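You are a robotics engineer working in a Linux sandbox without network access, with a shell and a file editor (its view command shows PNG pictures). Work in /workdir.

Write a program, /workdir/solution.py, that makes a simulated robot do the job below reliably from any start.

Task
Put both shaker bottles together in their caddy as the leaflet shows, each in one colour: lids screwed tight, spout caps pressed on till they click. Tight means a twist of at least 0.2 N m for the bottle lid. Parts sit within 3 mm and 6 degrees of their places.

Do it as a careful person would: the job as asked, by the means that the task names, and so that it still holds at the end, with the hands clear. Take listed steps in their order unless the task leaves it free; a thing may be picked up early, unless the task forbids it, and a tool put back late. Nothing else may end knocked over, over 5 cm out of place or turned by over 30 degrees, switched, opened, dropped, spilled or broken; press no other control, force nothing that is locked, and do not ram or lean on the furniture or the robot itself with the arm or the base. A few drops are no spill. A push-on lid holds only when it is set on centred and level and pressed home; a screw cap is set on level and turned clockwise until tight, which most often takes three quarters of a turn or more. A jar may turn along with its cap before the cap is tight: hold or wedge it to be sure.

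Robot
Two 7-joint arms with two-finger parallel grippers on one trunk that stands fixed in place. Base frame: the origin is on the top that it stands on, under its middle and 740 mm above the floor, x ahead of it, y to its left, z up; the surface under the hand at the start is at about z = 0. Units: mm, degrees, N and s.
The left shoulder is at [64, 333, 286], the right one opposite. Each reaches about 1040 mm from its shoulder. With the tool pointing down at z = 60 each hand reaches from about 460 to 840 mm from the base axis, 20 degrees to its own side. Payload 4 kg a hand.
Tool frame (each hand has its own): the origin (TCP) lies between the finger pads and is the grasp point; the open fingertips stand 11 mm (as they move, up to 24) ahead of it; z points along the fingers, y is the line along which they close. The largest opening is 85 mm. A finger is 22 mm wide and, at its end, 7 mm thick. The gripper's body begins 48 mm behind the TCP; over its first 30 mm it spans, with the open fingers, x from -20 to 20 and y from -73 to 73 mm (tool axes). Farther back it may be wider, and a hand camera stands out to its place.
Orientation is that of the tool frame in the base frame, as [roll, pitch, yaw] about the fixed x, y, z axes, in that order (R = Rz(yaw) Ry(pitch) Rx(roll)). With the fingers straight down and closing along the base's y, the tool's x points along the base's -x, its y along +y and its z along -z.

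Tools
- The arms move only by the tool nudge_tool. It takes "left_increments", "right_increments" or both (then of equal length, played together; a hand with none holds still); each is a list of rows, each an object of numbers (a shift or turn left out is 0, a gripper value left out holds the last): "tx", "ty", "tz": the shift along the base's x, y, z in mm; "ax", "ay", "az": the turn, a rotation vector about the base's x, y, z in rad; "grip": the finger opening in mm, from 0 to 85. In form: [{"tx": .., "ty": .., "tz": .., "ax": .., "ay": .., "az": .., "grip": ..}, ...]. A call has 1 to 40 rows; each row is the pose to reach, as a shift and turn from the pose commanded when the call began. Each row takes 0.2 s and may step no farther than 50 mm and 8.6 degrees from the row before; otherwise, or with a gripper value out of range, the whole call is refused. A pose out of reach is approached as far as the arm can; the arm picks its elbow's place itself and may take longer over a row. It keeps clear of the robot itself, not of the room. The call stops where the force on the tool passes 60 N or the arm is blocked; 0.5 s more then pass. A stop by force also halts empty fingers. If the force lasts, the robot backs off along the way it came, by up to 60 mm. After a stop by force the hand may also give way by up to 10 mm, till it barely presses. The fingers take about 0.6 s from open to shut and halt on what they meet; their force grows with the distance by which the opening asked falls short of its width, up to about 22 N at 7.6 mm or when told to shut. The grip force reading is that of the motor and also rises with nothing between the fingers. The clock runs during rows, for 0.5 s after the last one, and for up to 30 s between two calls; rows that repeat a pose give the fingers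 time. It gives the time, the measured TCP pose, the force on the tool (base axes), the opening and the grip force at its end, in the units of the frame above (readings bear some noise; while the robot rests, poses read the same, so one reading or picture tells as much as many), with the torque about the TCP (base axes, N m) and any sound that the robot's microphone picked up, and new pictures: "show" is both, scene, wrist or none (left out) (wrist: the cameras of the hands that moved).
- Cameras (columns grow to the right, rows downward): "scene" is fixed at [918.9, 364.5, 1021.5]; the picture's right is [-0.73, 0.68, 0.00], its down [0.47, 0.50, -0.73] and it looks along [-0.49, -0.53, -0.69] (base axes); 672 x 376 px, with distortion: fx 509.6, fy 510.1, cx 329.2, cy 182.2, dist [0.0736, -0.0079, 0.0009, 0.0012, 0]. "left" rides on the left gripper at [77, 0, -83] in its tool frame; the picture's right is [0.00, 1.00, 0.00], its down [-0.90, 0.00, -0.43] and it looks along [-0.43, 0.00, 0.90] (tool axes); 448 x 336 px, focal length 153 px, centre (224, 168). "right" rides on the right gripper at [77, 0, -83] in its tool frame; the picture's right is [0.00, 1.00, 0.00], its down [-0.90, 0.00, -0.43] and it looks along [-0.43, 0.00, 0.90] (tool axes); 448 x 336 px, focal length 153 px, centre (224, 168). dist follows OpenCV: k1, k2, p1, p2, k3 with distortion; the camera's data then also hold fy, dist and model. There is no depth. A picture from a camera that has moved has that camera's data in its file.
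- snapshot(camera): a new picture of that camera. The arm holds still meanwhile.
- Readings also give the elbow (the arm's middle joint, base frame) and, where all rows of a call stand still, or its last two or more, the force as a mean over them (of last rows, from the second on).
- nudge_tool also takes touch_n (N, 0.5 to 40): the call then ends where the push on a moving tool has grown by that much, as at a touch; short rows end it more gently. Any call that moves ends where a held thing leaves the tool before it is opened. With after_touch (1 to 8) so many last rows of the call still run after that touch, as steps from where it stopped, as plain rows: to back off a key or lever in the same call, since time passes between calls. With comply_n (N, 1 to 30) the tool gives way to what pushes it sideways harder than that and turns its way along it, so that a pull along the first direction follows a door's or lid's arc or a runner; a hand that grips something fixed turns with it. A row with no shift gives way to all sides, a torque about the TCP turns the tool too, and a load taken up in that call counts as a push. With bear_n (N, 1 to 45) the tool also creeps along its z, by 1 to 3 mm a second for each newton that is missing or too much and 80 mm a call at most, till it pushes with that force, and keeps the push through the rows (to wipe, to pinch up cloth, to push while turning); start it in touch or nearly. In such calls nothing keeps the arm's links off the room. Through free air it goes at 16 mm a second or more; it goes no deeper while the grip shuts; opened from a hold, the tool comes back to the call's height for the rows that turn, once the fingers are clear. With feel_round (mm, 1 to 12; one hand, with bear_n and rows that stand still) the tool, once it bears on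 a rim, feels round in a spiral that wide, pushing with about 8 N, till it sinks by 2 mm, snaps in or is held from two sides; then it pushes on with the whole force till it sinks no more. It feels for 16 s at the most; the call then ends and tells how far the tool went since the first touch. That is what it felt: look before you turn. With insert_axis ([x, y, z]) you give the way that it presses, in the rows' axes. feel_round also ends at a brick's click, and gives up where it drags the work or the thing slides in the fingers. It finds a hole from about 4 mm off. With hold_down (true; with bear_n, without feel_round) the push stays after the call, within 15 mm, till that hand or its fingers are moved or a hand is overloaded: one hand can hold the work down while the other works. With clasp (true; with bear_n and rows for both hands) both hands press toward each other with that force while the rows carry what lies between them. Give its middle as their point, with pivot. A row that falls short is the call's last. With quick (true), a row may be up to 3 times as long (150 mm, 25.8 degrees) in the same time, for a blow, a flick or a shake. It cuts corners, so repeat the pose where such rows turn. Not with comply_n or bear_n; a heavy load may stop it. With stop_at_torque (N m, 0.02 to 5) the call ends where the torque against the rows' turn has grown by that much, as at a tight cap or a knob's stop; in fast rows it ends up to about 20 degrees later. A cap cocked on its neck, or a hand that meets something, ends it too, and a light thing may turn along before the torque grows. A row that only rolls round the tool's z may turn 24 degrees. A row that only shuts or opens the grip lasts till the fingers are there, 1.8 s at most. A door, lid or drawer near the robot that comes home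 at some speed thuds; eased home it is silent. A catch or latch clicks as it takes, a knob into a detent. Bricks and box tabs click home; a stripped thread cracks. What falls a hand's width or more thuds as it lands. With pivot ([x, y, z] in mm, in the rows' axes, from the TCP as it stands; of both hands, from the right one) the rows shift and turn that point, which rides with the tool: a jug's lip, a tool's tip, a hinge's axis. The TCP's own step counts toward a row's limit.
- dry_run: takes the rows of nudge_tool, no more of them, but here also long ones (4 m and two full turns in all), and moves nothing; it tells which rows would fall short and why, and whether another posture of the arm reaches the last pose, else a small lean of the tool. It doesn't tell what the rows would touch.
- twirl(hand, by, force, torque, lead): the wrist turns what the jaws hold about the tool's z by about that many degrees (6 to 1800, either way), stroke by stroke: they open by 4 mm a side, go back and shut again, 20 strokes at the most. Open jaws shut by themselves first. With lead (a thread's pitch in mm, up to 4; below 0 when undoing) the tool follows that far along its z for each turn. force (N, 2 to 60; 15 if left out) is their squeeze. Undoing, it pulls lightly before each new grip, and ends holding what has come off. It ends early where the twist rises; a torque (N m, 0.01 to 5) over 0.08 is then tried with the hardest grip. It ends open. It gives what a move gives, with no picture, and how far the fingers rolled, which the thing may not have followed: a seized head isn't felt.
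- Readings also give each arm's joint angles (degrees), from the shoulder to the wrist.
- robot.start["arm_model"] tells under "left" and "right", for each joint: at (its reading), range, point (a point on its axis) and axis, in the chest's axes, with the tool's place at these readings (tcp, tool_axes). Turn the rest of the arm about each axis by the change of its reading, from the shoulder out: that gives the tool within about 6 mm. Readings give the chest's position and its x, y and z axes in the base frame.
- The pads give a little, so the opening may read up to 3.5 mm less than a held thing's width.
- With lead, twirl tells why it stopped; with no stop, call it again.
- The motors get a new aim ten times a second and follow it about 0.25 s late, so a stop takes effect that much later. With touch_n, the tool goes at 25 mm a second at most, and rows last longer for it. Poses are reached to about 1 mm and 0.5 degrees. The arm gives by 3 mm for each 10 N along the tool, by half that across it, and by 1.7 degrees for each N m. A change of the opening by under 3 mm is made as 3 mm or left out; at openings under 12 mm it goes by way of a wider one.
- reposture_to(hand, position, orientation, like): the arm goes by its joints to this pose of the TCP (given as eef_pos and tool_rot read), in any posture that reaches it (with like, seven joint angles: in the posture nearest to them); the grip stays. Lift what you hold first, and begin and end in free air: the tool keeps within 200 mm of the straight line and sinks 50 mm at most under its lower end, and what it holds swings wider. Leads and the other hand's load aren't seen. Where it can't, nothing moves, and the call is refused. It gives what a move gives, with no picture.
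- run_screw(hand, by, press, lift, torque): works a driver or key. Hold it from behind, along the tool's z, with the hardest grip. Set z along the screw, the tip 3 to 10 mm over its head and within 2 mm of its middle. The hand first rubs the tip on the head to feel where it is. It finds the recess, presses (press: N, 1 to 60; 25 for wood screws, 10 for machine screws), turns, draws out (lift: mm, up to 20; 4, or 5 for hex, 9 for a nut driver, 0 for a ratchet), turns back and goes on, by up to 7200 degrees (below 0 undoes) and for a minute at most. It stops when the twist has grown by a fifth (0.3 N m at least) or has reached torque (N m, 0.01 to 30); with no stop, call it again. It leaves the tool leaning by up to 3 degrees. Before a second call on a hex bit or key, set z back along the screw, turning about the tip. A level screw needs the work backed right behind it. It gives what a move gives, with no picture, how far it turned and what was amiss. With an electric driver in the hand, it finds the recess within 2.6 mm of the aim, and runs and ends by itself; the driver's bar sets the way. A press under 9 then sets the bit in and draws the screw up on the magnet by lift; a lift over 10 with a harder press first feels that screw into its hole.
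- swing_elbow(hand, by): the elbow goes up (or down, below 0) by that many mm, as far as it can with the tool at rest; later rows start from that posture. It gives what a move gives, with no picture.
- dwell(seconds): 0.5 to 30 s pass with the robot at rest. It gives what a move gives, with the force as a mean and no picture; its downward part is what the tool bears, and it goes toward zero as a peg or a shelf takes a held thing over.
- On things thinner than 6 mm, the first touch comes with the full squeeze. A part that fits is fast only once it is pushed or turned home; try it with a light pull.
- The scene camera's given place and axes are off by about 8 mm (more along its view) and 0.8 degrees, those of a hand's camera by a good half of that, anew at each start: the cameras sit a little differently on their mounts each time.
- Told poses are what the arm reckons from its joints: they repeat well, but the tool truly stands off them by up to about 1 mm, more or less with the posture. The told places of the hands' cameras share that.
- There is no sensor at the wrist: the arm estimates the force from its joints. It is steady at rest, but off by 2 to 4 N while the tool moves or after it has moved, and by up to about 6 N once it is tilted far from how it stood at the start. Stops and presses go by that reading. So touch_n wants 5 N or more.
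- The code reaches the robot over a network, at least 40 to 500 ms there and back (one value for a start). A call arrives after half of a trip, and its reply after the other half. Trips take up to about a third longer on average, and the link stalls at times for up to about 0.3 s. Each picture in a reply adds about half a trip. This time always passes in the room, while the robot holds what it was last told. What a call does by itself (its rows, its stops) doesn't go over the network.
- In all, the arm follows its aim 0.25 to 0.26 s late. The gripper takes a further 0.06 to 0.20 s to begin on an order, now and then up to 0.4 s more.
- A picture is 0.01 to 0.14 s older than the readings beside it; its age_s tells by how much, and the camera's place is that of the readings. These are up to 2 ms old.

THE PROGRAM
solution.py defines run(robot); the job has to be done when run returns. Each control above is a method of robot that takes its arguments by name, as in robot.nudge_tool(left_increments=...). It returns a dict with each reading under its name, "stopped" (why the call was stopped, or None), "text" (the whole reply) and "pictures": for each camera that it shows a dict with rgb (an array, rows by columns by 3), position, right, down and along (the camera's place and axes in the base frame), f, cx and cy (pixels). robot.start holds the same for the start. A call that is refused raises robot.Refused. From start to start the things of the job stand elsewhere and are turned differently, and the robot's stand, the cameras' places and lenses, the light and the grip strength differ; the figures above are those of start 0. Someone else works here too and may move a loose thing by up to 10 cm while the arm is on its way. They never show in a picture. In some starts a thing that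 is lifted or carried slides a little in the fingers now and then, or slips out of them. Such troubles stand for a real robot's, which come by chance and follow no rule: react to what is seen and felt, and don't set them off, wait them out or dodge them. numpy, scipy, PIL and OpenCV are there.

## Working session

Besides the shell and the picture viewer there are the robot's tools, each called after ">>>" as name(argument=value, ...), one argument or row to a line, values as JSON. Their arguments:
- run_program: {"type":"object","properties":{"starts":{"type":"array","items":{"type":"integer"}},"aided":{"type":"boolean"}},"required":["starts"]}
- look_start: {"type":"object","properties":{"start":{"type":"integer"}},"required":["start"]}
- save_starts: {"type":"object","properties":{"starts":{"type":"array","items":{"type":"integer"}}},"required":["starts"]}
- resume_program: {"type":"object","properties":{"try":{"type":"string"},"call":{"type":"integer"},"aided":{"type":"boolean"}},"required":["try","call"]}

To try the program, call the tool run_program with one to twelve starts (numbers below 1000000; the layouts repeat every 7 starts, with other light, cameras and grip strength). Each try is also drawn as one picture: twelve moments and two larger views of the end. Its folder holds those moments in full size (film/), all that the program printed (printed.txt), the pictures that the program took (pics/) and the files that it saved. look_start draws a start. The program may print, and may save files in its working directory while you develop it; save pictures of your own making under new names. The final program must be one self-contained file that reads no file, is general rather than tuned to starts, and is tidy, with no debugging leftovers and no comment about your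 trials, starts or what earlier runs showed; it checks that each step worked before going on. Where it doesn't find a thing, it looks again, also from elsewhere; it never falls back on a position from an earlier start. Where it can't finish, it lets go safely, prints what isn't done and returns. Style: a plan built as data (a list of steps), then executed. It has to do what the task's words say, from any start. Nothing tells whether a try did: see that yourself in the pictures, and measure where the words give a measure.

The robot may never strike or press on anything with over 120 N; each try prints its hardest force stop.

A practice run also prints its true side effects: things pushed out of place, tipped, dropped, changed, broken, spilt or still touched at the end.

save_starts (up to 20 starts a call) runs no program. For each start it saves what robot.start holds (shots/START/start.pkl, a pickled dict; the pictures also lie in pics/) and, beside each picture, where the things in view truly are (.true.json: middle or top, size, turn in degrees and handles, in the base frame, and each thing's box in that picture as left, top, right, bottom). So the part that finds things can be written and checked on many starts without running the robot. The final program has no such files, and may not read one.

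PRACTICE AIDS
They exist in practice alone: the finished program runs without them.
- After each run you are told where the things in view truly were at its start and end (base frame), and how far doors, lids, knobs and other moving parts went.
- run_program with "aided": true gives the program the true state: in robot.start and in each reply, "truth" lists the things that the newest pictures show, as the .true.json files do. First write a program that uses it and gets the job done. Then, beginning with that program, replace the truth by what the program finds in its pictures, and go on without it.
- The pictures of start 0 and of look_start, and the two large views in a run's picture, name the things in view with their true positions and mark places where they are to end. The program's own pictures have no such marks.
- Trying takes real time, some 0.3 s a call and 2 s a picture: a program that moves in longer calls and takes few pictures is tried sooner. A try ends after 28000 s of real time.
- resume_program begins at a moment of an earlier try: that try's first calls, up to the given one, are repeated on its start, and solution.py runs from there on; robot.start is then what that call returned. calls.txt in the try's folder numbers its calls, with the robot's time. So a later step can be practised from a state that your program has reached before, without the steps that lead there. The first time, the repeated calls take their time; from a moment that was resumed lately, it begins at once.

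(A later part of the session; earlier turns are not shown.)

```bash
cd /workdir && ls && wc -l src/*.py && cat mk.sh && cat final.py
```

```text
final.py
mk.sh
pics
res.sh
runs
shots
solution.py
src
st.sh
start0
sub.py
w
  197 src/a_base.py
  229 src/b_world.py
  293 src/c_eyes.py
  193 src/c_sight.py
   75 src/c_stub.py
  225 src/d_motion.py
  103 src/dev.py
  420 src/e_skills.py
 1735 total
cd /workdir; cat src/a_base.py src/b_world.py src/c_sight.py src/c_eyes.py src/d_motion.py src/e_skills.py src/dev.py > solution.py; for x in "$@"; do echo "$x" >> solution.py; done; python -c "import ast;ast.parse(open('solution.py').read())"
import ast, re
src = ''.join(open(f'src/{n}.py').read() for n in ('a_base','b_world','c_sight','c_eyes','d_motion','e_skills'))
out = [l for l in src.split('\n') if not re.match(r'\s*(note|checkpoint)\(', l)]
text = '\n'.join(out)
tree = ast.parse(text)
open('solution.py','w').write(text)
names = {n.id for n in ast.walk(tree) if isinstance(n, ast.Name) and isinstance(n.ctx, ast.Load)} | {n.attr for n in ast.walk(tree) if isinstance(n, ast.Attribute)}
for n in ast.walk(tree):
    if isinstance(n, (ast.FunctionDef, ast.ClassDef)) and n.name not in names and not n.name.startswith('__') and n.name != 'run': print('unused def', n.name)
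    if isinstance(n, (ast.Import, ast.ImportFrom)):
        for a in n.names:
            if (a.asname or a.name) not in names: print('unused import', a.name)
    if isinstance(n, ast.FunctionDef):
        loads = {m.id for m in ast.walk(n) if isinstance(m, ast.Name) and isinstance(m.ctx, ast.Load)}
        for m in ast.walk(n):
            if isinstance(m, ast.Name) and isinstance(m.ctx, ast.Store) and m.id not in loads and m.id != '_': print('unused local', n.name, m.id)
        for a in n.args.args:
            if a.arg not in loads and a.arg not in ('self',): print('unused arg', n.name, a.arg)
for n in tree.body:
    if isinstance(n, ast.Assign):
        for m in ast.walk(n):
            if isinstance(m, ast.Name) and isinstance(m.ctx, ast.Store) and m.id not in names: print('unused global', m.id)
print(len(out), 'lines; longest', max(map(len, out)))
```

```bash
cd /workdir && cat src/a_base.py src/b_world.py
```

```text
"""Put two shaker bottles together in their caddy. Lengths in mm, angles in degrees."""
from contextlib import suppress
from copy import copy
from dataclasses import dataclass, replace
from functools import lru_cache, partial
from itertools import product

import cv2
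import numpy as np
from scipy.spatial import ConvexHull
from scipy.spatial.distance import cdist
from scipy.spatial.transform import Rotation

UP = np.array([0.0, 0.0, 1.0])
SIDES = ("left", "right")


class Trouble(Exception):
    """A step did not work out; it may be tried again."""


# ---------------------------------------------------------------- geometry

def wrap(angle):
    return (angle + 180) % 360 - 180


def unit(vector):
    return vector / max(np.linalg.norm(vector), 1e-9)


def heading(angle):
    return np.array([np.cos(np.radians(angle)), np.sin(np.radians(angle)), 0.0])


def bearing(vector):
    return np.degrees(np.arctan2(vector[1], vector[0]))


def turn(axis, angle):
    return cv2.Rodrigues(np.radians(angle) * np.asarray(axis, float))[0]


def rotvec(matrix):
    return Rotation.from_matrix(matrix).as_rotvec()


def frame_of(axis):
    """Axes whose third one is the given direction."""
    first = unit(np.cross([0, 1, 0] if abs(axis[1]) < 0.9 else [1, 0, 0], axis))
    return np.c_[first, np.cross(axis, first), axis]


def attitude(yaw, tilt=0.0):
    """Tool axes with level jaws: the camera lies toward yaw, and the wrist leans that way by tilt."""
    return turn(UP, yaw) @ turn([0, 1, 0], tilt) @ np.diag([1.0, -1.0, -1.0])


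def yaw_and_tilt(axes):
    yaw = bearing(axes[:, 1]) + 90
    return yaw, np.degrees(np.arctan2(-axes[:, 2] @ heading(yaw), -axes[2, 2]))


def reach_of_tips(opening):
    """How far the fingertips stand ahead of the TCP."""
    return 24 - 13 * (opening / 85) ** 2.4


@lru_cache(maxsize=None)
def hand_spheres(opening):
    """The hand as rows of (x, y, z, radius) in tool axes."""
    tip, half = reach_of_tips(opening), opening / 2
    finger = [(x, half + 4, tip - back, 4) for x in (-7, 0, 7) for back in (4, 13, 22, 31)]
    for x in (-9, 9):
        finger += [(x, half + 10, tip - 44, 10), (x, half + 22, tip - 48, 10),
                   (x, half / 2 + 40, tip / 2 - 61, 11), (x, 57, -75, 12), (x, half / 2 + 9, tip / 2 - 58, 10)]
    finger += [(0, 22, -68, 20), (-42, 12, -94, 17), (-42, 12, -106, 17), (52, 30, -154, 22)]
    middle = [(0, 0, -68, 20), (83, 0, -95, 22), (55, 0, -105, 15), (52, 0, -154, 22), (0, 0, -270, 48)]
    middle += [(0, 0, z, 42) for z in range(-120, -250, -30)]
    return np.array(finger + [(x, -y, z, r) for x, y, z, r in finger] + middle, float)


def gap(spheres, others):
    """The least distance between two sets of spheres."""
    return (cdist(spheres[:, :3], others[:, :3]) - spheres[:, 3:] - others[:, 3]).min()


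class Arm:
    """Kinematics of one arm: a ball shoulder, an elbow and a ball wrist."""

    def __init__(self, start, side):
        model, chest = start["arm_model"][side], np.array(start["chest axes"], float)
        self.side, self.sign = side, 1 if side == "right" else -1
        self.zero, self.limits = np.array(model["at"]), np.array(model["range"])
        self.points = np.array(model["point"]) @ chest + start["chest position"]
        self.axes = np.array([unit(axis) for axis in np.array(model["axis"]) @ chest])
        self.tcp = np.array(model["tcp"]) @ chest + start["chest position"]
        self.tool = (np.array(model["tool_axes"]) @ chest).T
        self.shoulder = np.r_[self.points[0, :2], self.points[1, 2]]
        chain = np.vstack([self.points[1::2], self.tcp])
        self.upper, self.fore, self.hand = np.linalg.norm(np.diff(chain, axis=0), axis=1)

    def forward(self, joints):
        """The posture that these joint angles give."""
        axes, shift, places = np.eye(3), np.zeros(3), []
        for point, axis, angle in zip(self.points, self.axes, joints - self.zero):
            places.append(axes @ point + shift)
            axes = axes @ turn(axis, angle)
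            shift = places[-1] - axes @ point
        along, upper = unit(places[5] - self.shoulder), places[3] - self.shoulder
        swivel = np.degrees(np.arctan2(upper @ np.cross(UP, along), upper @ (UP - along[2] * along)))
        return Posture(self, axes @ self.tcp + shift, axes @ self.tool, np.array(joints), places[3], swivel)

    def inverse(self, place, axes, swivel=0.0, flip=False):
        """The posture for a tool pose, with the elbow swivelled from its highest place."""
        rough = self.forward(self.ideal(place, axes, swivel, flip))
        joints = self.ideal(2 * place - rough.place, axes, swivel, flip) if rough.slack() > -15 else rough.joints
        return Posture(self, np.array(place, float), axes, joints, rough.elbow, swivel)

    def ideal(self, place, axes, swivel, flip):
        """Joint angles of an arm without the small offsets between its links."""
        line = place - self.hand * axes[:, 2] - self.shoulder
        span, along = np.linalg.norm(line), unit(line)
        bend = np.degrees(np.arccos(np.clip(
            (span ** 2 - self.upper ** 2 - self.fore ** 2) / (2 * self.upper * self.fore), -1, 1)))
        aside = turn(along, -swivel) @ unit(UP - along[2] * along)
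        run = np.clip((span ** 2 + self.upper ** 2 - self.fore ** 2) / (2 * span * self.upper), -1, 1)
        upper, hinge = run * along + np.sqrt(1 - run ** 2) * aside, np.cross(aside, along)
        frame = np.c_[np.cross(hinge, upper), hinge, upper]
        wrist = (frame @ turn([0, 1, 0], bend)).T @ axes * [-1, -1, 1]
        joints = np.r_[self.euler(frame), bend, self.euler(wrist)]
        if abs(joints[2]) > 90:
            joints[:3] = wrap(joints[0] + 180), -joints[1], wrap(joints[2] + 180)
        if flip:
            joints[4:] = wrap(joints[4] + 180), -joints[5], wrap(joints[6] + 180)
        joints[::2] *= self.sign * np.array([1, -1, -1, -1])
        return joints

    @staticmethod
    def euler(m):
        return np.degrees([np.arctan2(m[1, 2], m[0, 2]), np.arccos(np.clip(m[2, 2], -1, 1)),
                           np.arctan2(m[2, 1], -m[2, 0])])

    def column(self):
        return np.array([[*self.shoulder[:2], height, 50] for height in range(25, 300, 50)])

    def outward(self, place):
        return bearing(place - self.shoulder)


@dataclass
class Posture:
    arm: Arm
    place: np.ndarray
    axes: np.ndarray
    joints: np.ndarray
    elbow: np.ndarray
    swivel: float

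    def shifted(self, shift):
        return self.arm.inverse(self.place + shift, self.axes, self.swivel, self.joints[5] < 0)

    def slack(self):
        """Degrees left to the nearest joint limit, or to a stretched elbow or wrist."""
        low, high = self.arm.limits.T
        return min((self.joints - low).min(), (high - self.joints).min(),
                   self.joints[3] - 20, abs(self.joints[5]) - 15)

    def hand(self, opening):
        spheres = hand_spheres(round(opening)).copy()
        spheres[:, :3] = spheres[:, :3] @ self.axes.T + self.place
        return spheres

    def links(self):
        wrist = self.place - self.arm.hand * self.axes[:, 2]
        line = np.vstack([np.linspace(wrist, self.elbow, 7), np.linspace(self.elbow, self.arm.shoulder, 9)[1:]])
        return np.c_[line, [54] + [48] * 5 + [70] * 9]


def apart(first, second):
    """The least distance between two arms, each given as the spheres of its hand and of its links."""
    return min(gap(np.vstack(first), second[0]), gap(first[0], second[1]), gap(first[1], second[1]) - 30)


def block(middle, top, radius=0.0, half=(0.0, 0.0), yaw=0.0):
    """An upright box with rounded corners that stands on the table."""
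    return np.r_[middle[:2], heading(yaw)[:2], half, radius, top]


def clearance(spheres, blocks):
    """The least distance from spheres to the blocks."""
    x, y, cos, sin, length, width, radius, top = blocks.T
    dx, dy = spheres[:, :1] - x, spheres[:, 1:2] - y
    a, b = abs(dx * cos + dy * sin) - length, abs(dy * cos - dx * sin) - width
    side = np.hypot(a.clip(0), b.clip(0)) + np.maximum(a, b).clip(None, 0) - radius
    over = spheres[:, 2:3] - top
    return (np.hypot(side.clip(0), over.clip(0)) + np.maximum(side, over).clip(None, 0) - spheres[:, 3:]).min()


# ---------------------------------------------------------------- the things

CADDY_HALF, CADDY_TOP, WELL_FLOOR = (95.0, 45.0), 34.0, 10.0
TRAY_FLOOR, TRAY_RIM = 4.0, 15.0
BOTTLE_RADIUS = {"yellow": 25.5, "teal": 29.0}
BOTTLE_HEIGHT = {"yellow": 96.0, "teal": 116.0}
WELL_OFFSET = {"yellow": 50.0, "teal": -50.0}
ENTRY_DEPTH = {"bottle": CADDY_TOP - WELL_FLOOR, "ball": 3.0, "grid": 14.0, "lid": 6.0, "cap": 8.0}
BOTTLE_FLOOR, LID_TRAVEL = 5.0, 6.0
TRAY_HALVES = {"bottle tray": (95.0, 120.0), "lid tray": (95.0, 135.0)}
RING = np.array([heading(angle) for angle in np.arange(0, 360, 7.5)])


def profile(kind, colour):
    """A part as convex sections, each a list of (radius, height above the foot)."""
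    r, h = BOTTLE_RADIUS[colour], BOTTLE_HEIGHT[colour]
    return {
        "bottle": [[(r - 2, 0), (r - 0.3, 3), (r - 0.3, h - 15), (r - 3, h - 13)], [(r - 3, h - 13), (r - 2.7, h)]],
        "ball": [[(14 * np.sin(a), 14 - 14 * np.cos(a)) for a in np.linspace(0, np.pi, 17)]],
        "grid": [[(r - 6, 0), (r - 6, 4.7)], [(5.5, 4), (5.5, 25)]],
        "lid": [[(r + 1, 0), (r + 1, 17), (11, 22)], [(11.5, 22), (11.5, 35)]],
        "cap": [[(15, 0), (15, 14), (13, 16)]],
    }[kind]


def rings(kind, colour):
    """The round edges that show from above within its outline, each as (radius, height above the foot)."""
    r, h = BOTTLE_RADIUS[colour], BOTTLE_HEIGHT[colour]
    return {"bottle": [(r - 8, h - ENTRY_DEPTH["grid"])], "grid": [(r - 10, 4.0), (5.5, 25.0)], "lid": [(8.2, 35.0)]}.get(kind, [])


def lathe(section):
    return np.vstack([radius * RING + height * UP for radius, height in section])


def slab(half, top, corner=0.0):
    """The corners of a box that stands on the table, rounded as seen from above."""
    rim = np.sign(RING + 1e-6)[:, :2] * (np.array(half) - corner) + corner * RING[:, :2]
    return np.vstack([np.c_[rim, np.full(len(rim), height)] for height in (4, top)])


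class Thing:
    """A rigid thing: convex pieces and flat hollows in its own axes, and where it stands."""
    colour, tone, hollows, height, buried = None, "grey", (), 0.0, -1.0
    fitted = disturbed = plain = False

    def __init__(self, name):
        self.name, self.foot, self.frame = name, None, np.eye(3)

    def __str__(self):
        return self.name

    def placed(self, points):
        return points @ self.frame.T + self.foot

    @property
    def axis(self):
        return self.frame[:, 2]

    @property
    def yaw(self):
        return bearing(self.frame[:, 0])

    @property
    def top(self):
        return self.foot + self.height * self.axis

    @property
    def middle(self):
        return self.foot + self.height / 2 * self.axis


class Part(Thing):
    def __init__(self, kind, colour):
        super().__init__(f"ball for the {colour} bottle" if kind == "ball" else f"{colour} {kind}")
        self.kind, self.colour, self.tone = kind, colour, colour
        self.sections = [np.array(section, float) for section in profile(kind, colour)]
        self.pieces = [lathe(section) for section in self.sections]
        self.hollows = [lathe([ring]) for ring in rings(kind, colour)]
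        self.radius, self.height = np.vstack(self.sections).max(axis=0)

    @property
    def width(self):
        """Its width between the fingers; an upright grid is taken by its knob."""
        return 2 * (self.sections[-1][0, 0] if self.kind == "grid" and self.upright else self.radius)

    @property
    def upright(self):
        return self.axis[2] > 0.97

    @property
    def plain(self):
        """Whether its colour does not set it off from what lies behind it."""
        return self.kind == "ball" or self.fitted and self.kind in ("grid", "cap")

    @property
    def buried(self):
        """The height below which its outline is hidden in its seat."""
        return {"bottle": ENTRY_DEPTH["bottle"] + 2, "grid": 7}.get(self.kind, -1) if self.fitted else -1

    def rests(self):
        """The ways it can lie on a level floor, as (tilt, height of its middle)."""
        half = np.vstack(self.sections) - [0, self.height / 2]
        hull = ConvexHull(np.vstack([half, half * [-1, 1]]))
        return [(np.degrees(np.arctan2(abs(out), -up)), -offset) for ends, (out, up, offset) in zip(hull.simplices, hull.equations)
                if out > -0.01 and np.linalg.norm(np.subtract(*hull.points[ends])) > 12]

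    def blocks(self):
        if self.upright:
            return [block(self.foot, self.foot[2] + top, radius)
                    for radius, top in (section.max(axis=0) for section in self.sections)]
        lean = np.linalg.norm(self.axis[:2])
        top = max(self.foot[2], self.top[2]) + self.radius * lean
        if lean < 0.7:
            return [block(self.middle, top, self.radius)]
        return [block(self.middle, top, 0, (self.height / 2, self.radius), bearing(self.axis))]


class Caddy(Thing):
    kind, tone, half, height = "caddy", "dark", CADDY_HALF, CADDY_TOP
    pieces = [slab(CADDY_HALF, CADDY_TOP)]
    hollows = [lathe([(radius + 1, CADDY_TOP)]) + WELL_OFFSET[colour] * heading(0) for colour, radius in BOTTLE_RADIUS.items()]

    def well(self, colour):
        return self.placed(np.array([WELL_OFFSET[colour], 0, WELL_FLOOR]))

    def blocks(self):
        return [block(self.foot, self.height, 0, self.half, self.yaw)]


class Tray(Thing):
    kind, height = "tray", TRAY_RIM

    def __init__(self, name, half):
        super().__init__(name)
        self.half, self.pieces = np.array(half), [slab(half, TRAY_RIM, 18)]

    def holds(self, place, margin=0.0):
        return self.foot is not None and (abs((place - self.foot) @ self.frame)[:2] < self.half - margin).all()

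    def blocks(self):
        (length, width), (along, across, _) = self.half - 3, self.frame.T
        return [block(self.foot + sign * offset, TRAY_RIM, 3, half, self.yaw) for sign in (-1, 1)
                for offset, half in ((length * along, (0, width)), (width * across, (length, 0)))]


class Fingertips(Thing):
    """The ends of the wide-open fingers, in tool axes."""
    kind, buried = "fingertips", 1.0
    pieces = [np.array([(x * width, side * y, z) for x in (-1, 1) for y in (42.6, 49.9)
                        for width, z in ((10.3, 0), (10.3, 8.5), (8.5, 10.7))]) for side in (-1, 1)]

    def __init__(self, posture):
        super().__init__(self.kind)
        self.foot, self.frame = posture.place, posture.axes


def rectangle(middle, half, yaw):
    return np.array([middle[:2] + (a * half[0] * heading(yaw) + b * half[1] * heading(yaw + 90))[:2]
                     for a, b in ((1, 1), (-1, 1), (-1, -1), (1, -1))])


class World:
    """What is known of the table top, and how near the arms come to it."""

    def __init__(self, arms):
        self.parts = {(kind, colour): Part(kind, colour)
                      for kind in ("bottle", "ball", "grid", "lid", "cap") for colour in BOTTLE_RADIUS}
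        self.caddy, self.trays = Caddy("caddy"), [Tray(*item) for item in TRAY_HALVES.items()]
        self.columns = {side: block(arm.shoulder, arm.shoulder[2] + 45, 56) for side, arm in arms.items()}
        self.mast = [block((10, 0), 115, 65), *(block((45 - top / 4, 0), top, 35) for top in range(250, 1000, 150))]

    def things(self):
        """All things whose place is known."""
        return [thing for thing in (self.caddy, *self.trays, *self.parts.values()) if thing.foot is not None]

    def stack(self, colour):
        """The bottle of this colour with what has been fitted to it."""
        return [part for part in self.parts.values() if part.colour == colour and part.fitted]

    def support(self, part):
        """The thing that the part goes into or onto."""
        return self.caddy if part.kind == "bottle" else self.parts["lid" if part.kind == "cap" else "bottle", part.colour]

    def seat(self, part):
        """Where the part's foot belongs when the hand lets it go."""
        if part.kind == "bottle":
            return self.caddy.well(part.colour)
        return self.support(part).top - ENTRY_DEPTH[part.kind] * UP

    def set_in(self, part):
        """Note that the part has been let go at its seat."""
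        part.foot, part.frame, part.fitted, part.disturbed = self.seat(part), np.eye(3), True, False
        if part.kind == "ball":
            part.foot[2] = WELL_FLOOR + BOTTLE_FLOOR
        elif part.kind == "grid":
            self.support(part).hollows = [part.hollows[0] + (part.foot[2] - WELL_FLOOR) * UP]

    def floor(self, place):
        return TRAY_FLOOR if any(tray.holds(place) for tray in self.trays) else 0.0

    def free_spots(self, part):
        """Spots on the trays with room for the part, the roomiest first, and the spot where it last was."""
        others = np.array([item for thing in self.things() if thing is not part for item in thing.blocks()])
        spots = [tray.placed(np.array([x, y, TRAY_FLOOR])) for tray in self.trays
                 for x, y in product(*(np.linspace(42 - half, half - 42, 5) for half in tray.half))]
        rated = [(clearance(np.r_[spot, part.radius][None], others), spot) for spot in spots]
        spots = [spot for free, spot in sorted(rated, key=lambda item: -item[0]) if free > 8]
        return spots + [np.r_[part.middle[:2], self.floor(part.middle)]]

    def room(self, without=()):
        """A function that gives the least distance from spheres to anything but these parts."""
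        blocks = [*self.mast, *self.columns.values()]
        floors = [block((0, 0), 0, 0, (3000, 3000))]
        floors += [block(tray.foot, TRAY_FLOOR, 0, tray.half, tray.yaw) for tray in self.trays if tray.foot is not None]
        corners = [rectangle(thing.middle, getattr(thing, "half", (70, 70)), thing.yaw) for thing in self.things()]
        blocks += [item for thing in self.things() if thing not in without for item in thing.blocks()]
        blocks, floors = np.array(blocks), np.array(floors)
        edges = ConvexHull(np.vstack(corners)).equations if corners else np.array([[0, 0, 1e3]])

        def distance(spheres):
            # Beyond the work area other things may stand, such as the leaflet: keep above a slope there.
            beyond = (spheres[:, :2] @ edges[:, :2].T + edges[:, 2]).max(axis=1)
            slope = np.maximum(spheres[:, 2] - 270, (spheres[:, 2] - 2 * (beyond - 60)) / np.sqrt(5))
            floor = clearance(spheres, floors) + 3
            return min(clearance(spheres, blocks), floor, (slope - spheres[:, 3]).min())
        return distance
```

```bash
cd /workdir && cat src/c_sight.py src/c_eyes.py
```

```text
# ---------------------------------------------------------------- fitting outlines to pictures

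def sample(image, pixels):
    pixels = np.asarray(pixels, np.float32)
    grid = pixels.reshape(len(pixels), -1, 2)
    values = cv2.remap(image, grid, None, cv2.INTER_LINEAR, borderMode=cv2.BORDER_REPLICATE)
    return values.reshape(pixels.shape[:-1] + image.shape[2:])


def ramp(values, low, high):
    return np.clip((values - low) / (high - low), 0, 1)


class View:
    """A picture of a hand's camera; error is that camera's offset, turn and zoom from what is told of it."""

    def __init__(self, picture, error, posture, spheres):
        self.picture, self.error, self.posture = picture, error, posture
        self.axes = np.c_[picture["right"], picture["down"], picture["along"]]
        self.centre, self.focal = np.array([picture["cx"], picture["cy"]]) - 0.5, picture["f"]
        self.rgb = cv2.GaussianBlur(picture["rgb"].astype(np.float32), (0, 0), 0.6)
        red, green, blue = np.log(self.rgb + 12).transpose(2, 0, 1)
        # Wood, shadows and the colour of the light all lie along one warm-to-cool line; the parts lie off it.
        off = green - blue - 1.6 * (red - green) - 0.25 * ramp(self.rgb[..., 0], 235, 255)
        vivid = (off - np.median(off) - 0.1).clip(0) / 0.22
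        self.tones = {"yellow": vivid * ramp(red - green, -0.02, 0.06), "teal": vivid * ramp(red - blue, 0.5, 0.35),
                      "dark": -green, "grey": blue - red - green}
        self.robot_depth = np.full(red.shape, 1e4, np.float32)
        for *centre, radius in sorted(spheres, key=lambda sphere: -self.distance(sphere[:3])):
            if (centre - self.eye) @ self.axes[:, 2] > radius + 10:
                rim = centre + radius * RING[::4] @ frame_of(unit(centre - self.eye)).T
                self.fill(self.robot_depth, self.project(rim), self.distance(centre) - radius)

    @property
    def eye(self):
        return self.picture["position"] + self.axes @ self.error[:3]

    def distance(self, points):
        return np.linalg.norm(points - self.eye, axis=-1)

    def robot(self, distance):
        """The pixels in which the robot is nearer than this."""
        return np.uint8(self.robot_depth < distance)

    def project(self, points, error=None):
        error = self.error if error is None else error
        local = ((points - self.picture["position"]) @ self.axes - error[:3]) @ turn(error[3:6], 1)
        return self.centre + self.focal * (1 + error[6] / 100) * local[..., :2] / local[..., 2:].clip(5)

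    def on_level(self, pixel, height):
        """The point at this height that the pixel shows."""
        ray = self.axes @ turn(self.error[3:6], 1) @ np.r_[(pixel - self.centre) / self.focal, 1]
        return self.eye + ray * (height - self.eye[2]) / min(ray[2], -1e-3)

    @staticmethod
    def fill(mask, pixels, value=1):
        corners = cv2.convexHull((8 * pixels.clip(-2000, 2000)).astype(np.int32))
        cv2.fillConvexPoly(mask, corners, value, shift=3)

    def silhouette(self, things):
        mask = self.robot(0)
        for thing in things:
            for piece in thing.pieces:
                self.fill(mask, self.project(thing.placed(piece)))
        return mask

    def hue(self, thing, cover):
        """How well the thing's colour fills its outline without reaching beyond it, from 0 to 1."""
        own = self.silhouette([thing])
        within, around = own > cover, cv2.dilate(own, np.ones((9, 9))) > cv2.dilate(own, np.ones((3, 3))) | cover
        if not (thing.colour and within.any() and around.any()):
            return 1.0
        if thing.kind == "ball":
            # The steel ball has no colour of its own, but a glint that outshines all round it.
            white, rim = self.rgb.min(axis=2) + 12, cv2.dilate(own, np.ones((3, 3))) > own
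            return ramp(white[within].max() / np.percentile(white[rim], 90), 1.2, 1.7)
        if thing.plain:
            # A cap is evenly bright, whereas an open spout shows dark.
            return 1.0 if thing.kind == "grid" else ramp(np.divide(*np.percentile(self.rgb[within, 1], [10, 70])), 0.45, 0.7)
        tone = self.tones[thing.colour].clip(0, 1)
        return ramp(tone[within].mean() - tone[around].mean(), 0.2, 0.6) * self.way_round(thing)

    def way_round(self, part):
        """A bottle or cap has much the same outline either way round, but its open end is darker within than on the rim."""
        facing, on_end = unit(self.eye - part.middle) @ part.axis, abs(part.axis[2]) > 0.97
        if not (part.disturbed and abs(facing) > 0.45 and (part.kind == "cap" or part.kind == "bottle" and on_end)):
            return 1.0
        end, ring = part.top if facing > 0 else part.foot, part.radius * RING @ part.frame.T
        rim, within = (sample(self.rgb[..., 1], self.project(end + share * ring)) for share in (0.87, 0.6))
        closed = ramp(np.percentile(within, 20) / (np.median(rim) + 1), *((0.87, 1.01) if on_end else (0.6, 0.76)))
        return 1 - 0.4 * abs(closed - ((facing > 0) == (part.kind == "cap")))

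    def inside(self, pixels, margin=3):
        return ((pixels > margin) & (pixels < np.array(self.robot_depth.shape[::-1]) - 1 - margin)).all(axis=-1)

    def outline(self, thing, cover):
        """The visible outline: points in the thing's axes, normals in the picture, which lie on hollows, and its share."""
        facing = not thing.colour or unit(self.eye - thing.top) @ thing.axis > 0.8
        own, found, total = self.silhouette([thing]), [], 0
        for piece, hollow in [(piece, False) for piece in thing.pieces] + [(ring, True) for ring in thing.hollows if facing]:
            pixels = self.project(thing.placed(piece))
            loop = cv2.convexHull(pixels.astype(np.float32), returnPoints=False).ravel()
            sides = pixels[np.roll(loop, -1)] - pixels[loop]
            lengths = np.linalg.norm(sides, axis=1) + 1e-9
            run = np.r_[0, np.cumsum(lengths)]
            marks = np.linspace(0, run[-1], int(min(run[-1] / 1.5, 120)) + 1, endpoint=False)
            side = np.searchsorted(run, marks, "right") - 1
            share = ((marks - run[side]) / lengths[side])[:, None]
            points = (1 - share) * piece[loop[side]] + share * piece[np.roll(loop, -1)[side]]
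            normals = sides[side, ::-1] * [1, -1] / lengths[side, None]
            beside = self.project(thing.placed(points)) + 2 * normals
            outer = (hollow | ~self.inside(beside) | (sample(own, beside) == 0)) & (points[:, 2] > thing.buried)
            free = outer & self.inside(beside) & (sample(cover, beside) == 0)
            found.append((points[free], normals[free], np.full(free.sum(), hollow)))
            total += outer.sum()
        points, normals, hollow = map(np.concatenate, zip(*found))
        return points, normals, hollow, len(points) / max(total, 1)

    def edges(self, thing, cover, reach):
        """Look for the thing's outline within reach pixels of where it is thought to be."""
        points, normals, hollow, share = self.outline(thing, cover)
        if len(points) < 8:
            return Edges(self, thing, points[:0], normals[:0], normals[:0], 1, 0.0)
        pixels, steps = self.project(thing.placed(points)), np.arange(-2 * reach - 4, 2 * reach + 5) / 2
        across = pixels[:, None] + steps[:, None] * normals[:, None]
        colours = sample(self.rgb, across)
        change = np.linalg.norm(colours[:, 2:] - colours[:, :-2], axis=2)
        tone = sample(self.tones[thing.tone], across).clip(None, 1 if thing.kind == "bottle" else 4)
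        strength = np.where(hollow[:, None] | thing.plain,
                            ramp(change / (colours[:, 1:-1].mean(axis=2) + 20), 0.04, 0.22),
                            ramp(tone[:, :-2] - tone[:, 2:], 0.03, 0.4 if thing.colour else 0.15))
        steps, rows = steps[1:-1], np.arange(len(points))
        shifts = np.mgrid[-reach:reach + 0.1:0.5, -reach:reach + 0.1:0.5].reshape(2, -1)
        shifts = shifts[:, np.hypot(*shifts) <= reach]
        support = cv2.blur(strength, (3, 1))[rows[:, None], np.rint(2 * (normals @ shifts - steps[0])).astype(int)]
        expected = normals @ shifts[:, np.argmax(support.mean(axis=0) - 0.002 * np.hypot(*shifts))]
        likely = cv2.blur(strength, (3, 1)) * np.sqrt(change) * np.exp(-(steps - expected[:, None]) ** 2 / 4.5)
        peaks = (change[:, 1:-1] >= change[:, :-2]) & (change[:, 1:-1] > change[:, 2:])
        best = np.argmax(likely[:, 1:-1] * peaks, axis=1) + 1
        before, at, after = (change[rows, best + offset] for offset in (-1, 0, 1))
        found = steps[best] + 0.25 * (after - before) / np.maximum(2 * at - before - after, 1e-3)
        good = peaks[rows, best - 1] & (likely[rows, best] > 0.5)
        return Edges(self, thing, points[good], normals[good], (pixels + found[:, None] * normals)[good],
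                     len(points), share)


@dataclass
class Edges:
    """Outline points of a thing, and where one picture shows them."""
    view: View
    thing: Thing
    points: np.ndarray
    normals: np.ndarray
    pixels: np.ndarray
    sought: int
    share: float

    def misses(self, pose=None, error=None):
        foot, frame = pose or (self.thing.foot, self.thing.frame)
        return ((self.view.project(self.points @ frame.T + foot, error) - self.pixels) * self.normals).sum(axis=1)

    @property
    def quality(self):
        """The share of the outline that the picture shows where it should be."""
        return np.exp(-(self.misses() / 1.2) ** 2).sum() / self.sought


def moved(thing, change):
    """The thing's pose after a shift and a turn about its middle."""
    spin = turn(change[3:], 1)
    return thing.middle + change[:3] + spin @ (thing.foot - thing.middle), spin @ thing.frame


def solve(misses, size):
    """The change that best removes the misses; each unknown is likely within 1, and stray edges count for little."""
    start, change = misses(np.zeros(size)), np.zeros(size)
    slopes = np.array([100 * (misses(step) - start) for step in np.eye(size) / 100])
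    for scale in (3, 2, 1, 0.7, 0.5, 0.5, 0.5):
        weighted = slopes / (1 + ((start + change @ slopes) / scale) ** 2)
        change = np.linalg.solve(weighted @ slopes.T + np.eye(size), -weighted @ start)
    return change


def fit(thing, freedom, reach, *sights):
    """Move the thing onto its outline in each sight, a view and its cover; freedom holds likely changes of its pose."""
    origin = copy(thing)
    for span in (reach, 2, 1):
        found = [view.edges(thing, cover, span) for view, cover in sights]
        change = solve(lambda x: np.concatenate([edges.misses(moved(origin, x @ freedom)) for edges in found]), len(freedom))
        thing.foot, thing.frame = moved(origin, change @ freedom)
    return found[0]


# ---------------------------------------------------------------- finding things

MAP = np.moveaxis(np.mgrid[-350:750:3.0, -1100:1100:3.0, 0:1][..., 0], 0, -1)
CAMERA_ERROR = np.array([2, 2, 3, 0.15, 0.15, 0.15, 0.1])
SEEN, PLAIN_SEEN = 0.33, {"ball": 0.2, "grid": 0.45, "cap": 0.2}


def enough(thing):
    """The least quality of a fit at which the thing counts as seen."""
    return PLAIN_SEEN[thing.kind] if thing.plain else SEEN


def peaks(scores, spacing, count):
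    """The indices of the highest local peaks."""
    found = np.argwhere((scores >= cv2.dilate(scores, np.ones((spacing, spacing)))) & (scores > 0))
    return found[np.argsort(-scores[tuple(found.T)])[:count]]


def posed(thing, middle, frame):
    """A copy of the thing, posed with its middle here."""
    guess = copy(thing)
    guess.frame, guess.foot = frame, middle - thing.height / 2 * frame[:, 2]
    return guess


def holder_guesses(view, thing):
    """Where the rims of a tray or of the caddy match the edges on a map of the table."""
    level = MAP + thing.height * UP
    pixels = view.project(level)
    seen = view.inside(pixels) & (sample(view.robot_depth, pixels) > view.distance(level))
    slopes = np.gradient(cv2.GaussianBlur(sample(view.tones["dark"], pixels), (0, 0), 1.5))
    slopes = [slope * seen / (np.hypot(*slopes) + 0.03) for slope in slopes]
    yaws, scores = range(0, 180, 5), []
    for yaw in yaws:
        shape = np.zeros((121, 121), np.float32)
        for index, piece in enumerate([*thing.pieces, *thing.hollows]):
            view.fill(shape, (piece @ turn(UP, yaw).T)[:, 1::-1] / 3 + 60, 3 if index else 1)
        rims = np.gradient(cv2.GaussianBlur(shape, (0, 0), 1))
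        scores.append(sum(cv2.filter2D(slope, -1, rim) for slope, rim in zip(slopes, rims)))
    for spot in map(tuple, peaks(np.max(scores, axis=0), 15, 3)):
        yaw = yaws[np.argmax([score[spot] for score in scores])]
        for flip in (0, 180) if thing.hollows else (0,):
            yield posed(thing, MAP[spot] + thing.height / 2 * UP, turn(UP, yaw + flip))


def ball_guesses(view, ball, world, cover):
    """Where small bright spots without colour show."""
    white = view.rgb.min(axis=2)
    glints = np.max([cv2.GaussianBlur(white, (0, 0), size) - cv2.GaussianBlur(white, (0, 0), 3 * size)
                     for size in (1.5, 3)], axis=0)
    for pixel in peaks(glints * (cover == 0), 9, 25)[:, ::-1]:
        middle = view.on_level(pixel, world.floor(view.on_level(pixel, ball.radius)) + ball.radius)
        if view.distance(middle) < 600:
            yield posed(ball, middle, np.eye(3))


def part_guesses(view, part, world, cover):
    """Poses in which the part fills a patch of its colour; one that was dropped may lie any way up."""
    def filling(patch, centre, tilt, height, yaw):
        level, aim = world.floor(view.on_level(centre, height)) + height, centre
        for _ in range(3):
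            guess = posed(part, view.on_level(aim, level), turn(UP, yaw) @ turn([0, 1, 0], tilt))
            shown = np.uint8(view.silhouette([guess]) > cover)
            aim = aim + (centre - centroid(shown) if shown.any() else 0)
        return (shown & patch).sum() / (shown | patch).sum(), guess

    patches = cv2.morphologyEx(np.uint8(view.tones[part.colour] > 0.5), cv2.MORPH_CLOSE, np.ones((3, 3))) > cover
    for contour in cv2.findContours(np.uint8(patches), cv2.RETR_EXTERNAL, cv2.CHAIN_APPROX_SIMPLE)[0]:
        patch = np.uint8(cv2.drawContours(0 * cover, [contour], 0, 1, -1) > cover)
        for tilt, height in part.rests() if patch.sum() > 35 else ():
            if tilt == 0 or part.disturbed:
                fills = [filling(patch, centroid(patch), tilt, height, yaw) for yaw in range(0, 360, 15 if tilt % 180 else 360)]
                yield from (guess for share, guess in sorted(fills, key=lambda item: -item[0])[:4] if share > 0.55)


def centroid(mask):
    moments = cv2.moments(mask, True)
    return np.array([moments["m10"], moments["m01"]]) / moments["m00"]


def freedom(thing, shift):
    """How a thing that rests on something may have moved, by about so many millimetres."""
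    rows = np.diag([shift, shift, 0, 0, 0, shift / 2])
    if not thing.colour:
        return rows[[0, 1, 5]]
    if abs(thing.axis[2]) > 0.999 and not thing.disturbed or thing.kind == "ball":
        return rows[:2]
    return np.vstack([rows[:2], np.r_[UP, 0, 0, 0], np.c_[np.zeros((3, 3)), np.diag([1.5, 1.5, 8])]])


class Eyes:
    """Finds the things with the hands' cameras and keeps the world up to date."""

    def __init__(self, cell):
        self.cell, self.world = cell, cell.world
        self.errors = {side: np.zeros(7) for side in SIDES}

    def view(self, hand):
        picture = self.cell.robot.snapshot(camera=hand.side)["pictures"][hand.side]
        spheres = [np.vstack([item.posture.hand(item.opening), item.posture.links()[1:], item.arm.column()]) for item in self.cell.hands]
        return View(picture, self.errors[hand.side], hand.posture, np.vstack(spheres))

    def cover(self, view, thing):
        """The pixels in which the thing's outline can't be made out."""
        def hides(part):
            if part.kind == "ball" or part.plain and part.kind == "grid" or part.name == thing.name:
                return False
            if thing.plain and thing.fitted and part.colour == thing.colour:
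                return False
            return not thing.colour or part.colour == thing.colour or view.distance(part.middle) < view.distance(thing.middle)
        parts = [part for part in self.world.things() if part.colour and hides(part)]
        return view.robot(view.distance(thing.middle)) | view.silhouette(parts)

    def match(self, view, thing, shift, rows=None):
        """Fit the thing to the picture; returns how well it shows there, and how much of it can."""
        cover, reach = self.cover(view, thing), np.clip(1.5 * shift * view.focal / view.distance(thing.middle), 2, 16)
        edges = fit(thing, freedom(thing, shift) if rows is None else rows, int(reach), (view, cover))
        return edges.quality * view.hue(thing, cover), edges.share

    def guesses(self, view, thing, sought):
        if not thing.colour:
            return holder_guesses(view, thing)
        known = [part for part in self.world.things() if part.colour and part not in sought]
        cover = view.robot(view.eye[2]) | view.silhouette(known)
        return (ball_guesses if thing.kind == "ball" else part_guesses)(view, thing, self.world, cover)

    def likelihood(self, thing, guess):
        """Parts start out on the trays, and things stay near to where they were."""
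        if thing.foot is not None:
            return 1 - 0.5 * ramp(np.linalg.norm((guess.foot - thing.foot)[:2]), 120, 400)
        return 1.0 if not thing.colour or self.world.floor(guess.middle) else 0.5

    def find(self, things, views):
        """Place those of the things that the pictures agree on; returns the others."""
        rated, missing = [], list(things)
        for thing, view in product(things, views):
            for guess in self.guesses(view, thing, things):
                quality, share = self.match(view, guess, 8)
                if quality > enough(thing) and share > 0.5:
                    others = [self.match(other, copy(guess), 8) for other in views if other is not view]
                    qualities, shares = np.array([(quality, share), *others]).T
                    score = qualities @ shares ** 2 / (shares @ shares + 0.2)
                    rated.append((score * self.likelihood(thing, guess), thing, guess))
        for score, thing, guess in sorted(rated, key=lambda item: -item[0]):
            rivals = [other for other in self.world.things() if other not in missing and bool(other.colour) == bool(thing.colour)]
            spacing = min([np.linalg.norm(other.middle - guess.middle) for other in rivals], default=np.inf)
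            if thing in missing and score > enough(thing) and spacing > (25 if thing.colour else 110):
                note("found", thing, round(score, 2), guess.foot, guess.axis)
                thing.foot, thing.frame = guess.foot, guess.frame
                missing.remove(thing)
        return missing

    def calibrate(self, side, views):
        """Find the camera's true place on the hand from its fingertips and from near views of the same things."""
        def poses(x):
            changes = x[7:].reshape(-1, 3) @ np.diag([10, 10, 0, 0, 0, 1])[[0, 1, 5]]
            return [moved(thing, change) for (thing, _), change in zip(groups, changes)]

        def misses(x):
            seen = [edges.misses(pose, x[:7] * CAMERA_ERROR) * (0.3 if thing.kind == "bottle" else 1)
                    for pose, (thing, found) in zip(poses(x), groups) for edges in found]
            return np.concatenate(seen + 3 * [edges.misses(None, x[:7] * CAMERA_ERROR) for edges in tips])

        for reach in (10, 2, 1):
            tips = [fit(Fingertips(view.posture), reach * np.eye(6)[:3], reach + 1, (view, view.robot(0))) for view in views]
            tips = [replace(edges, thing=Fingertips(edges.view.posture)) for edges in tips if edges.quality > 0.6]
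            groups = []
            for thing in self.world.things():
                near = [view for view in views if view.distance(thing.middle) < 400 and not thing.plain]
                found = [fit(copy(thing), freedom(thing, reach), reach, (view, self.cover(view, thing))) for view in near]
                if found := [edges for edges in found if edges.quality > 0.5 and edges.share > 0.5]:
                    groups.append((thing, found))
            if not (tips or groups):
                raise Trouble(f"the {side} camera shows nothing to go by")
            change = solve(misses, 7 + 3 * len(groups))
            self.errors[side][:] = change[:7] * CAMERA_ERROR
            for (thing, _), pose in zip(groups, poses(change)):
                thing.foot, thing.frame = pose
        note("calibrated", side, self.errors[side].round(2).tolist(), len(tips), len(groups), np.median(abs(misses(change))).round(2))

    def views_of(self, hand, spot, height, rolls):
        """Pictures from above the spot, as far as the hand gets there."""
        for roll in rolls:
            yaw = hand.arm.outward(spot) + roll
            goal = hand.arm.inverse(np.r_[spot[:2], height] - 25 * heading(yaw), attitude(yaw))
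            if goal.slack() > 3 and hand.room(85, self.cell.rest(self.cell.other(hand)))(goal) > 15:
                self.cell.use(hand).travel(goal)
                yield self.view(hand)

    def views_round(self, hand):
        """Pictures from high up, before and beside the arm."""
        for yaw in np.array([-65, 0, 65]) + self.cell.variation():
            self.cell.use(hand).travel(hand.arm.inverse(np.r_[hand.arm.shoulder[:2], 330] + 350 * heading(yaw), attitude(yaw)))
            yield self.view(hand)

    def survey(self):
        """Find all things, and calibrate both cameras on them."""
        world, views = self.world, []
        balls = [part for part in world.parts.values() if part.kind == "ball"]
        groups = [world.trays, [world.caddy], [part for part in world.parts.values() if part not in balls]]
        for hand in self.cell.hands:
            hand.rise(max(340 - hand.place[2], 1))
            hand.grip(85)
        for hand in self.cell.hands[::-1]:
            if any(groups) or self.cell.failures:
                views += self.views_round(hand)
                groups = [self.find(group, views) for group in groups]
        for hand in self.cell.hands:
            spots = [thing.middle for thing in world.things() if not thing.colour]
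            near = [view for spot in spots for view in self.views_of(hand, spot, 170, (-60, 60, 0))]
            self.calibrate(hand.side, near or [self.view(hand)])
            views += near
        if missing := [thing for group in (*groups, balls) for thing in self.find(group, views)]:
            raise Trouble("not found: " + ", ".join(map(str, missing)))

    def search(self, thing):
        """Look for a thing that is not where it was, first from nearby and then from all round."""
        hands = sorted((hand for hand in self.cell.hands if not hand.load), key=lambda hand: np.linalg.norm(hand.place - thing.middle))
        tours = [self.views_of(hand, thing.middle, 260, (-45, 45)) for hand in hands] + list(map(self.views_round, hands))
        thing.disturbed = bool(thing.colour)
        for views in map(list, tours):
            for view in views:
                self.review(view, [thing])
            if not self.find([thing], views):
                middle = np.r_[thing.middle[:2], self.world.floor(thing.middle) + thing.height / 2]
                if thing.colour and abs(thing.axis[2]) > 0.996 and abs(thing.middle[2] - middle[2]) < 2.5:
                    plumb = posed(thing, middle, turn([1, 0, 0], 0 if thing.upright else 180))
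                    thing.foot, thing.frame, thing.disturbed = plumb.foot, plumb.frame, False
                return True
        return False

    def review(self, view, apart_from):
        """Find anew the loose things that the picture should show well and does not."""
        moved_away = []
        for thing in self.world.things():
            loaded = thing is self.world.caddy and any(map(self.world.stack, BOTTLE_RADIUS))
            held = any(hand.load and hand.load[0] is thing for hand in self.cell.hands)
            if not (thing in apart_from or thing.fitted or loaded or held) and view.distance(thing.middle) < 330:
                guess = copy(thing)
                quality, share = self.match(view, guess, 5)
                if share > 0.8 and quality < enough(thing):
                    note("doubt", thing, round(quality, 2), round(share, 2))
                    moved_away.append(thing)
                elif share > 0.8 and np.linalg.norm(guess.foot - thing.foot) > 4:
                    thing.foot, thing.frame = guess.foot, guess.frame
        self.find(moved_away, [view])

    def look(self, hand, thing):
        """Take a picture, and measure the thing and what the hand holds; tells whether the thing shows."""
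        view = self.view(hand)
        if hand.load:
            self.measure_load(hand, view)
        guess, turned = copy(thing), posed(thing, thing.middle, thing.frame * [1, -1, -1])
        quality, _ = self.match(view, guess, 4)
        if thing.disturbed and (rival := self.match(view, turned, 4)[0]) > quality + 0.09:
            quality, guess = rival, turned
        note("look", thing, round(quality, 2), round(_, 2), guess.foot - thing.foot)
        self.review(view, [thing])
        if quality < enough(thing):
            return not thing.fitted and not self.find([thing], [view])
        if not thing.fitted:
            thing.foot, thing.frame = guess.foot, guess.frame
        elif not thing.plain:
            shift = guess.foot - thing.foot
            for part in self.world.stack(thing.colour):
                part.foot = part.foot + shift
        return True

    def measure_load(self, hand, view):
        """See how the held part lies in the fingers; it may have slid down or swung."""
        part, foot, axis = hand.load
        part.foot, part.frame = hand.place + hand.axes @ foot, frame_of(hand.axes @ axis)
        across, jaws = unit(np.cross(hand.axes[:, 1], UP)), hand.axes[:, 1]
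        fits = []
        for slide, swing in ((0.4, 0.3), (5, {"bottle": 3, "grid": 2}.get(part.kind, 0.7))):
            rows = np.array([np.r_[across, 0, 0, 0], np.r_[0.7 * jaws, 0, 0, 0], np.r_[slide * UP, 0, 0, 0], np.r_[0, 0, 0, swing * jaws]])
            for drop in (0, 8) if slide > 1 else (0,):
                guess = posed(part, part.middle - drop * UP, part.frame)
                fits.append((self.match(view, guess, slide + 2, rows)[0], guess))
        note("load", part, [(round(q, 2), (hand.axes.T @ (g.foot - part.foot)).round(1).tolist(), round(np.degrees(np.cross(part.axis, g.axis) @ jaws), 1)) for q, g in fits])
        quality, guess = max([(fits[0][0] + 0.15, fits[0][1]), *fits[1:]], key=lambda item: item[0])
        if quality > SEEN:
            part.foot, part.frame = guess.foot, guess.frame
            hand.load = part, hand.axes.T @ (part.foot - hand.place), hand.axes.T @ part.axis

    def height(self, hand, part):
        """The height of the part's foot as this hand's camera sees it from the side, or None."""
        guess = copy(part)
        quality, _ = self.match(self.view(hand), guess, 4, np.diag([1.5, 1.5, 4, 0, 0, 0])[:3])
        note("height", round(quality, 2), round(_, 2), guess.foot.round(2).tolist())
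        return guess.foot[2] if quality > SEEN else None
```

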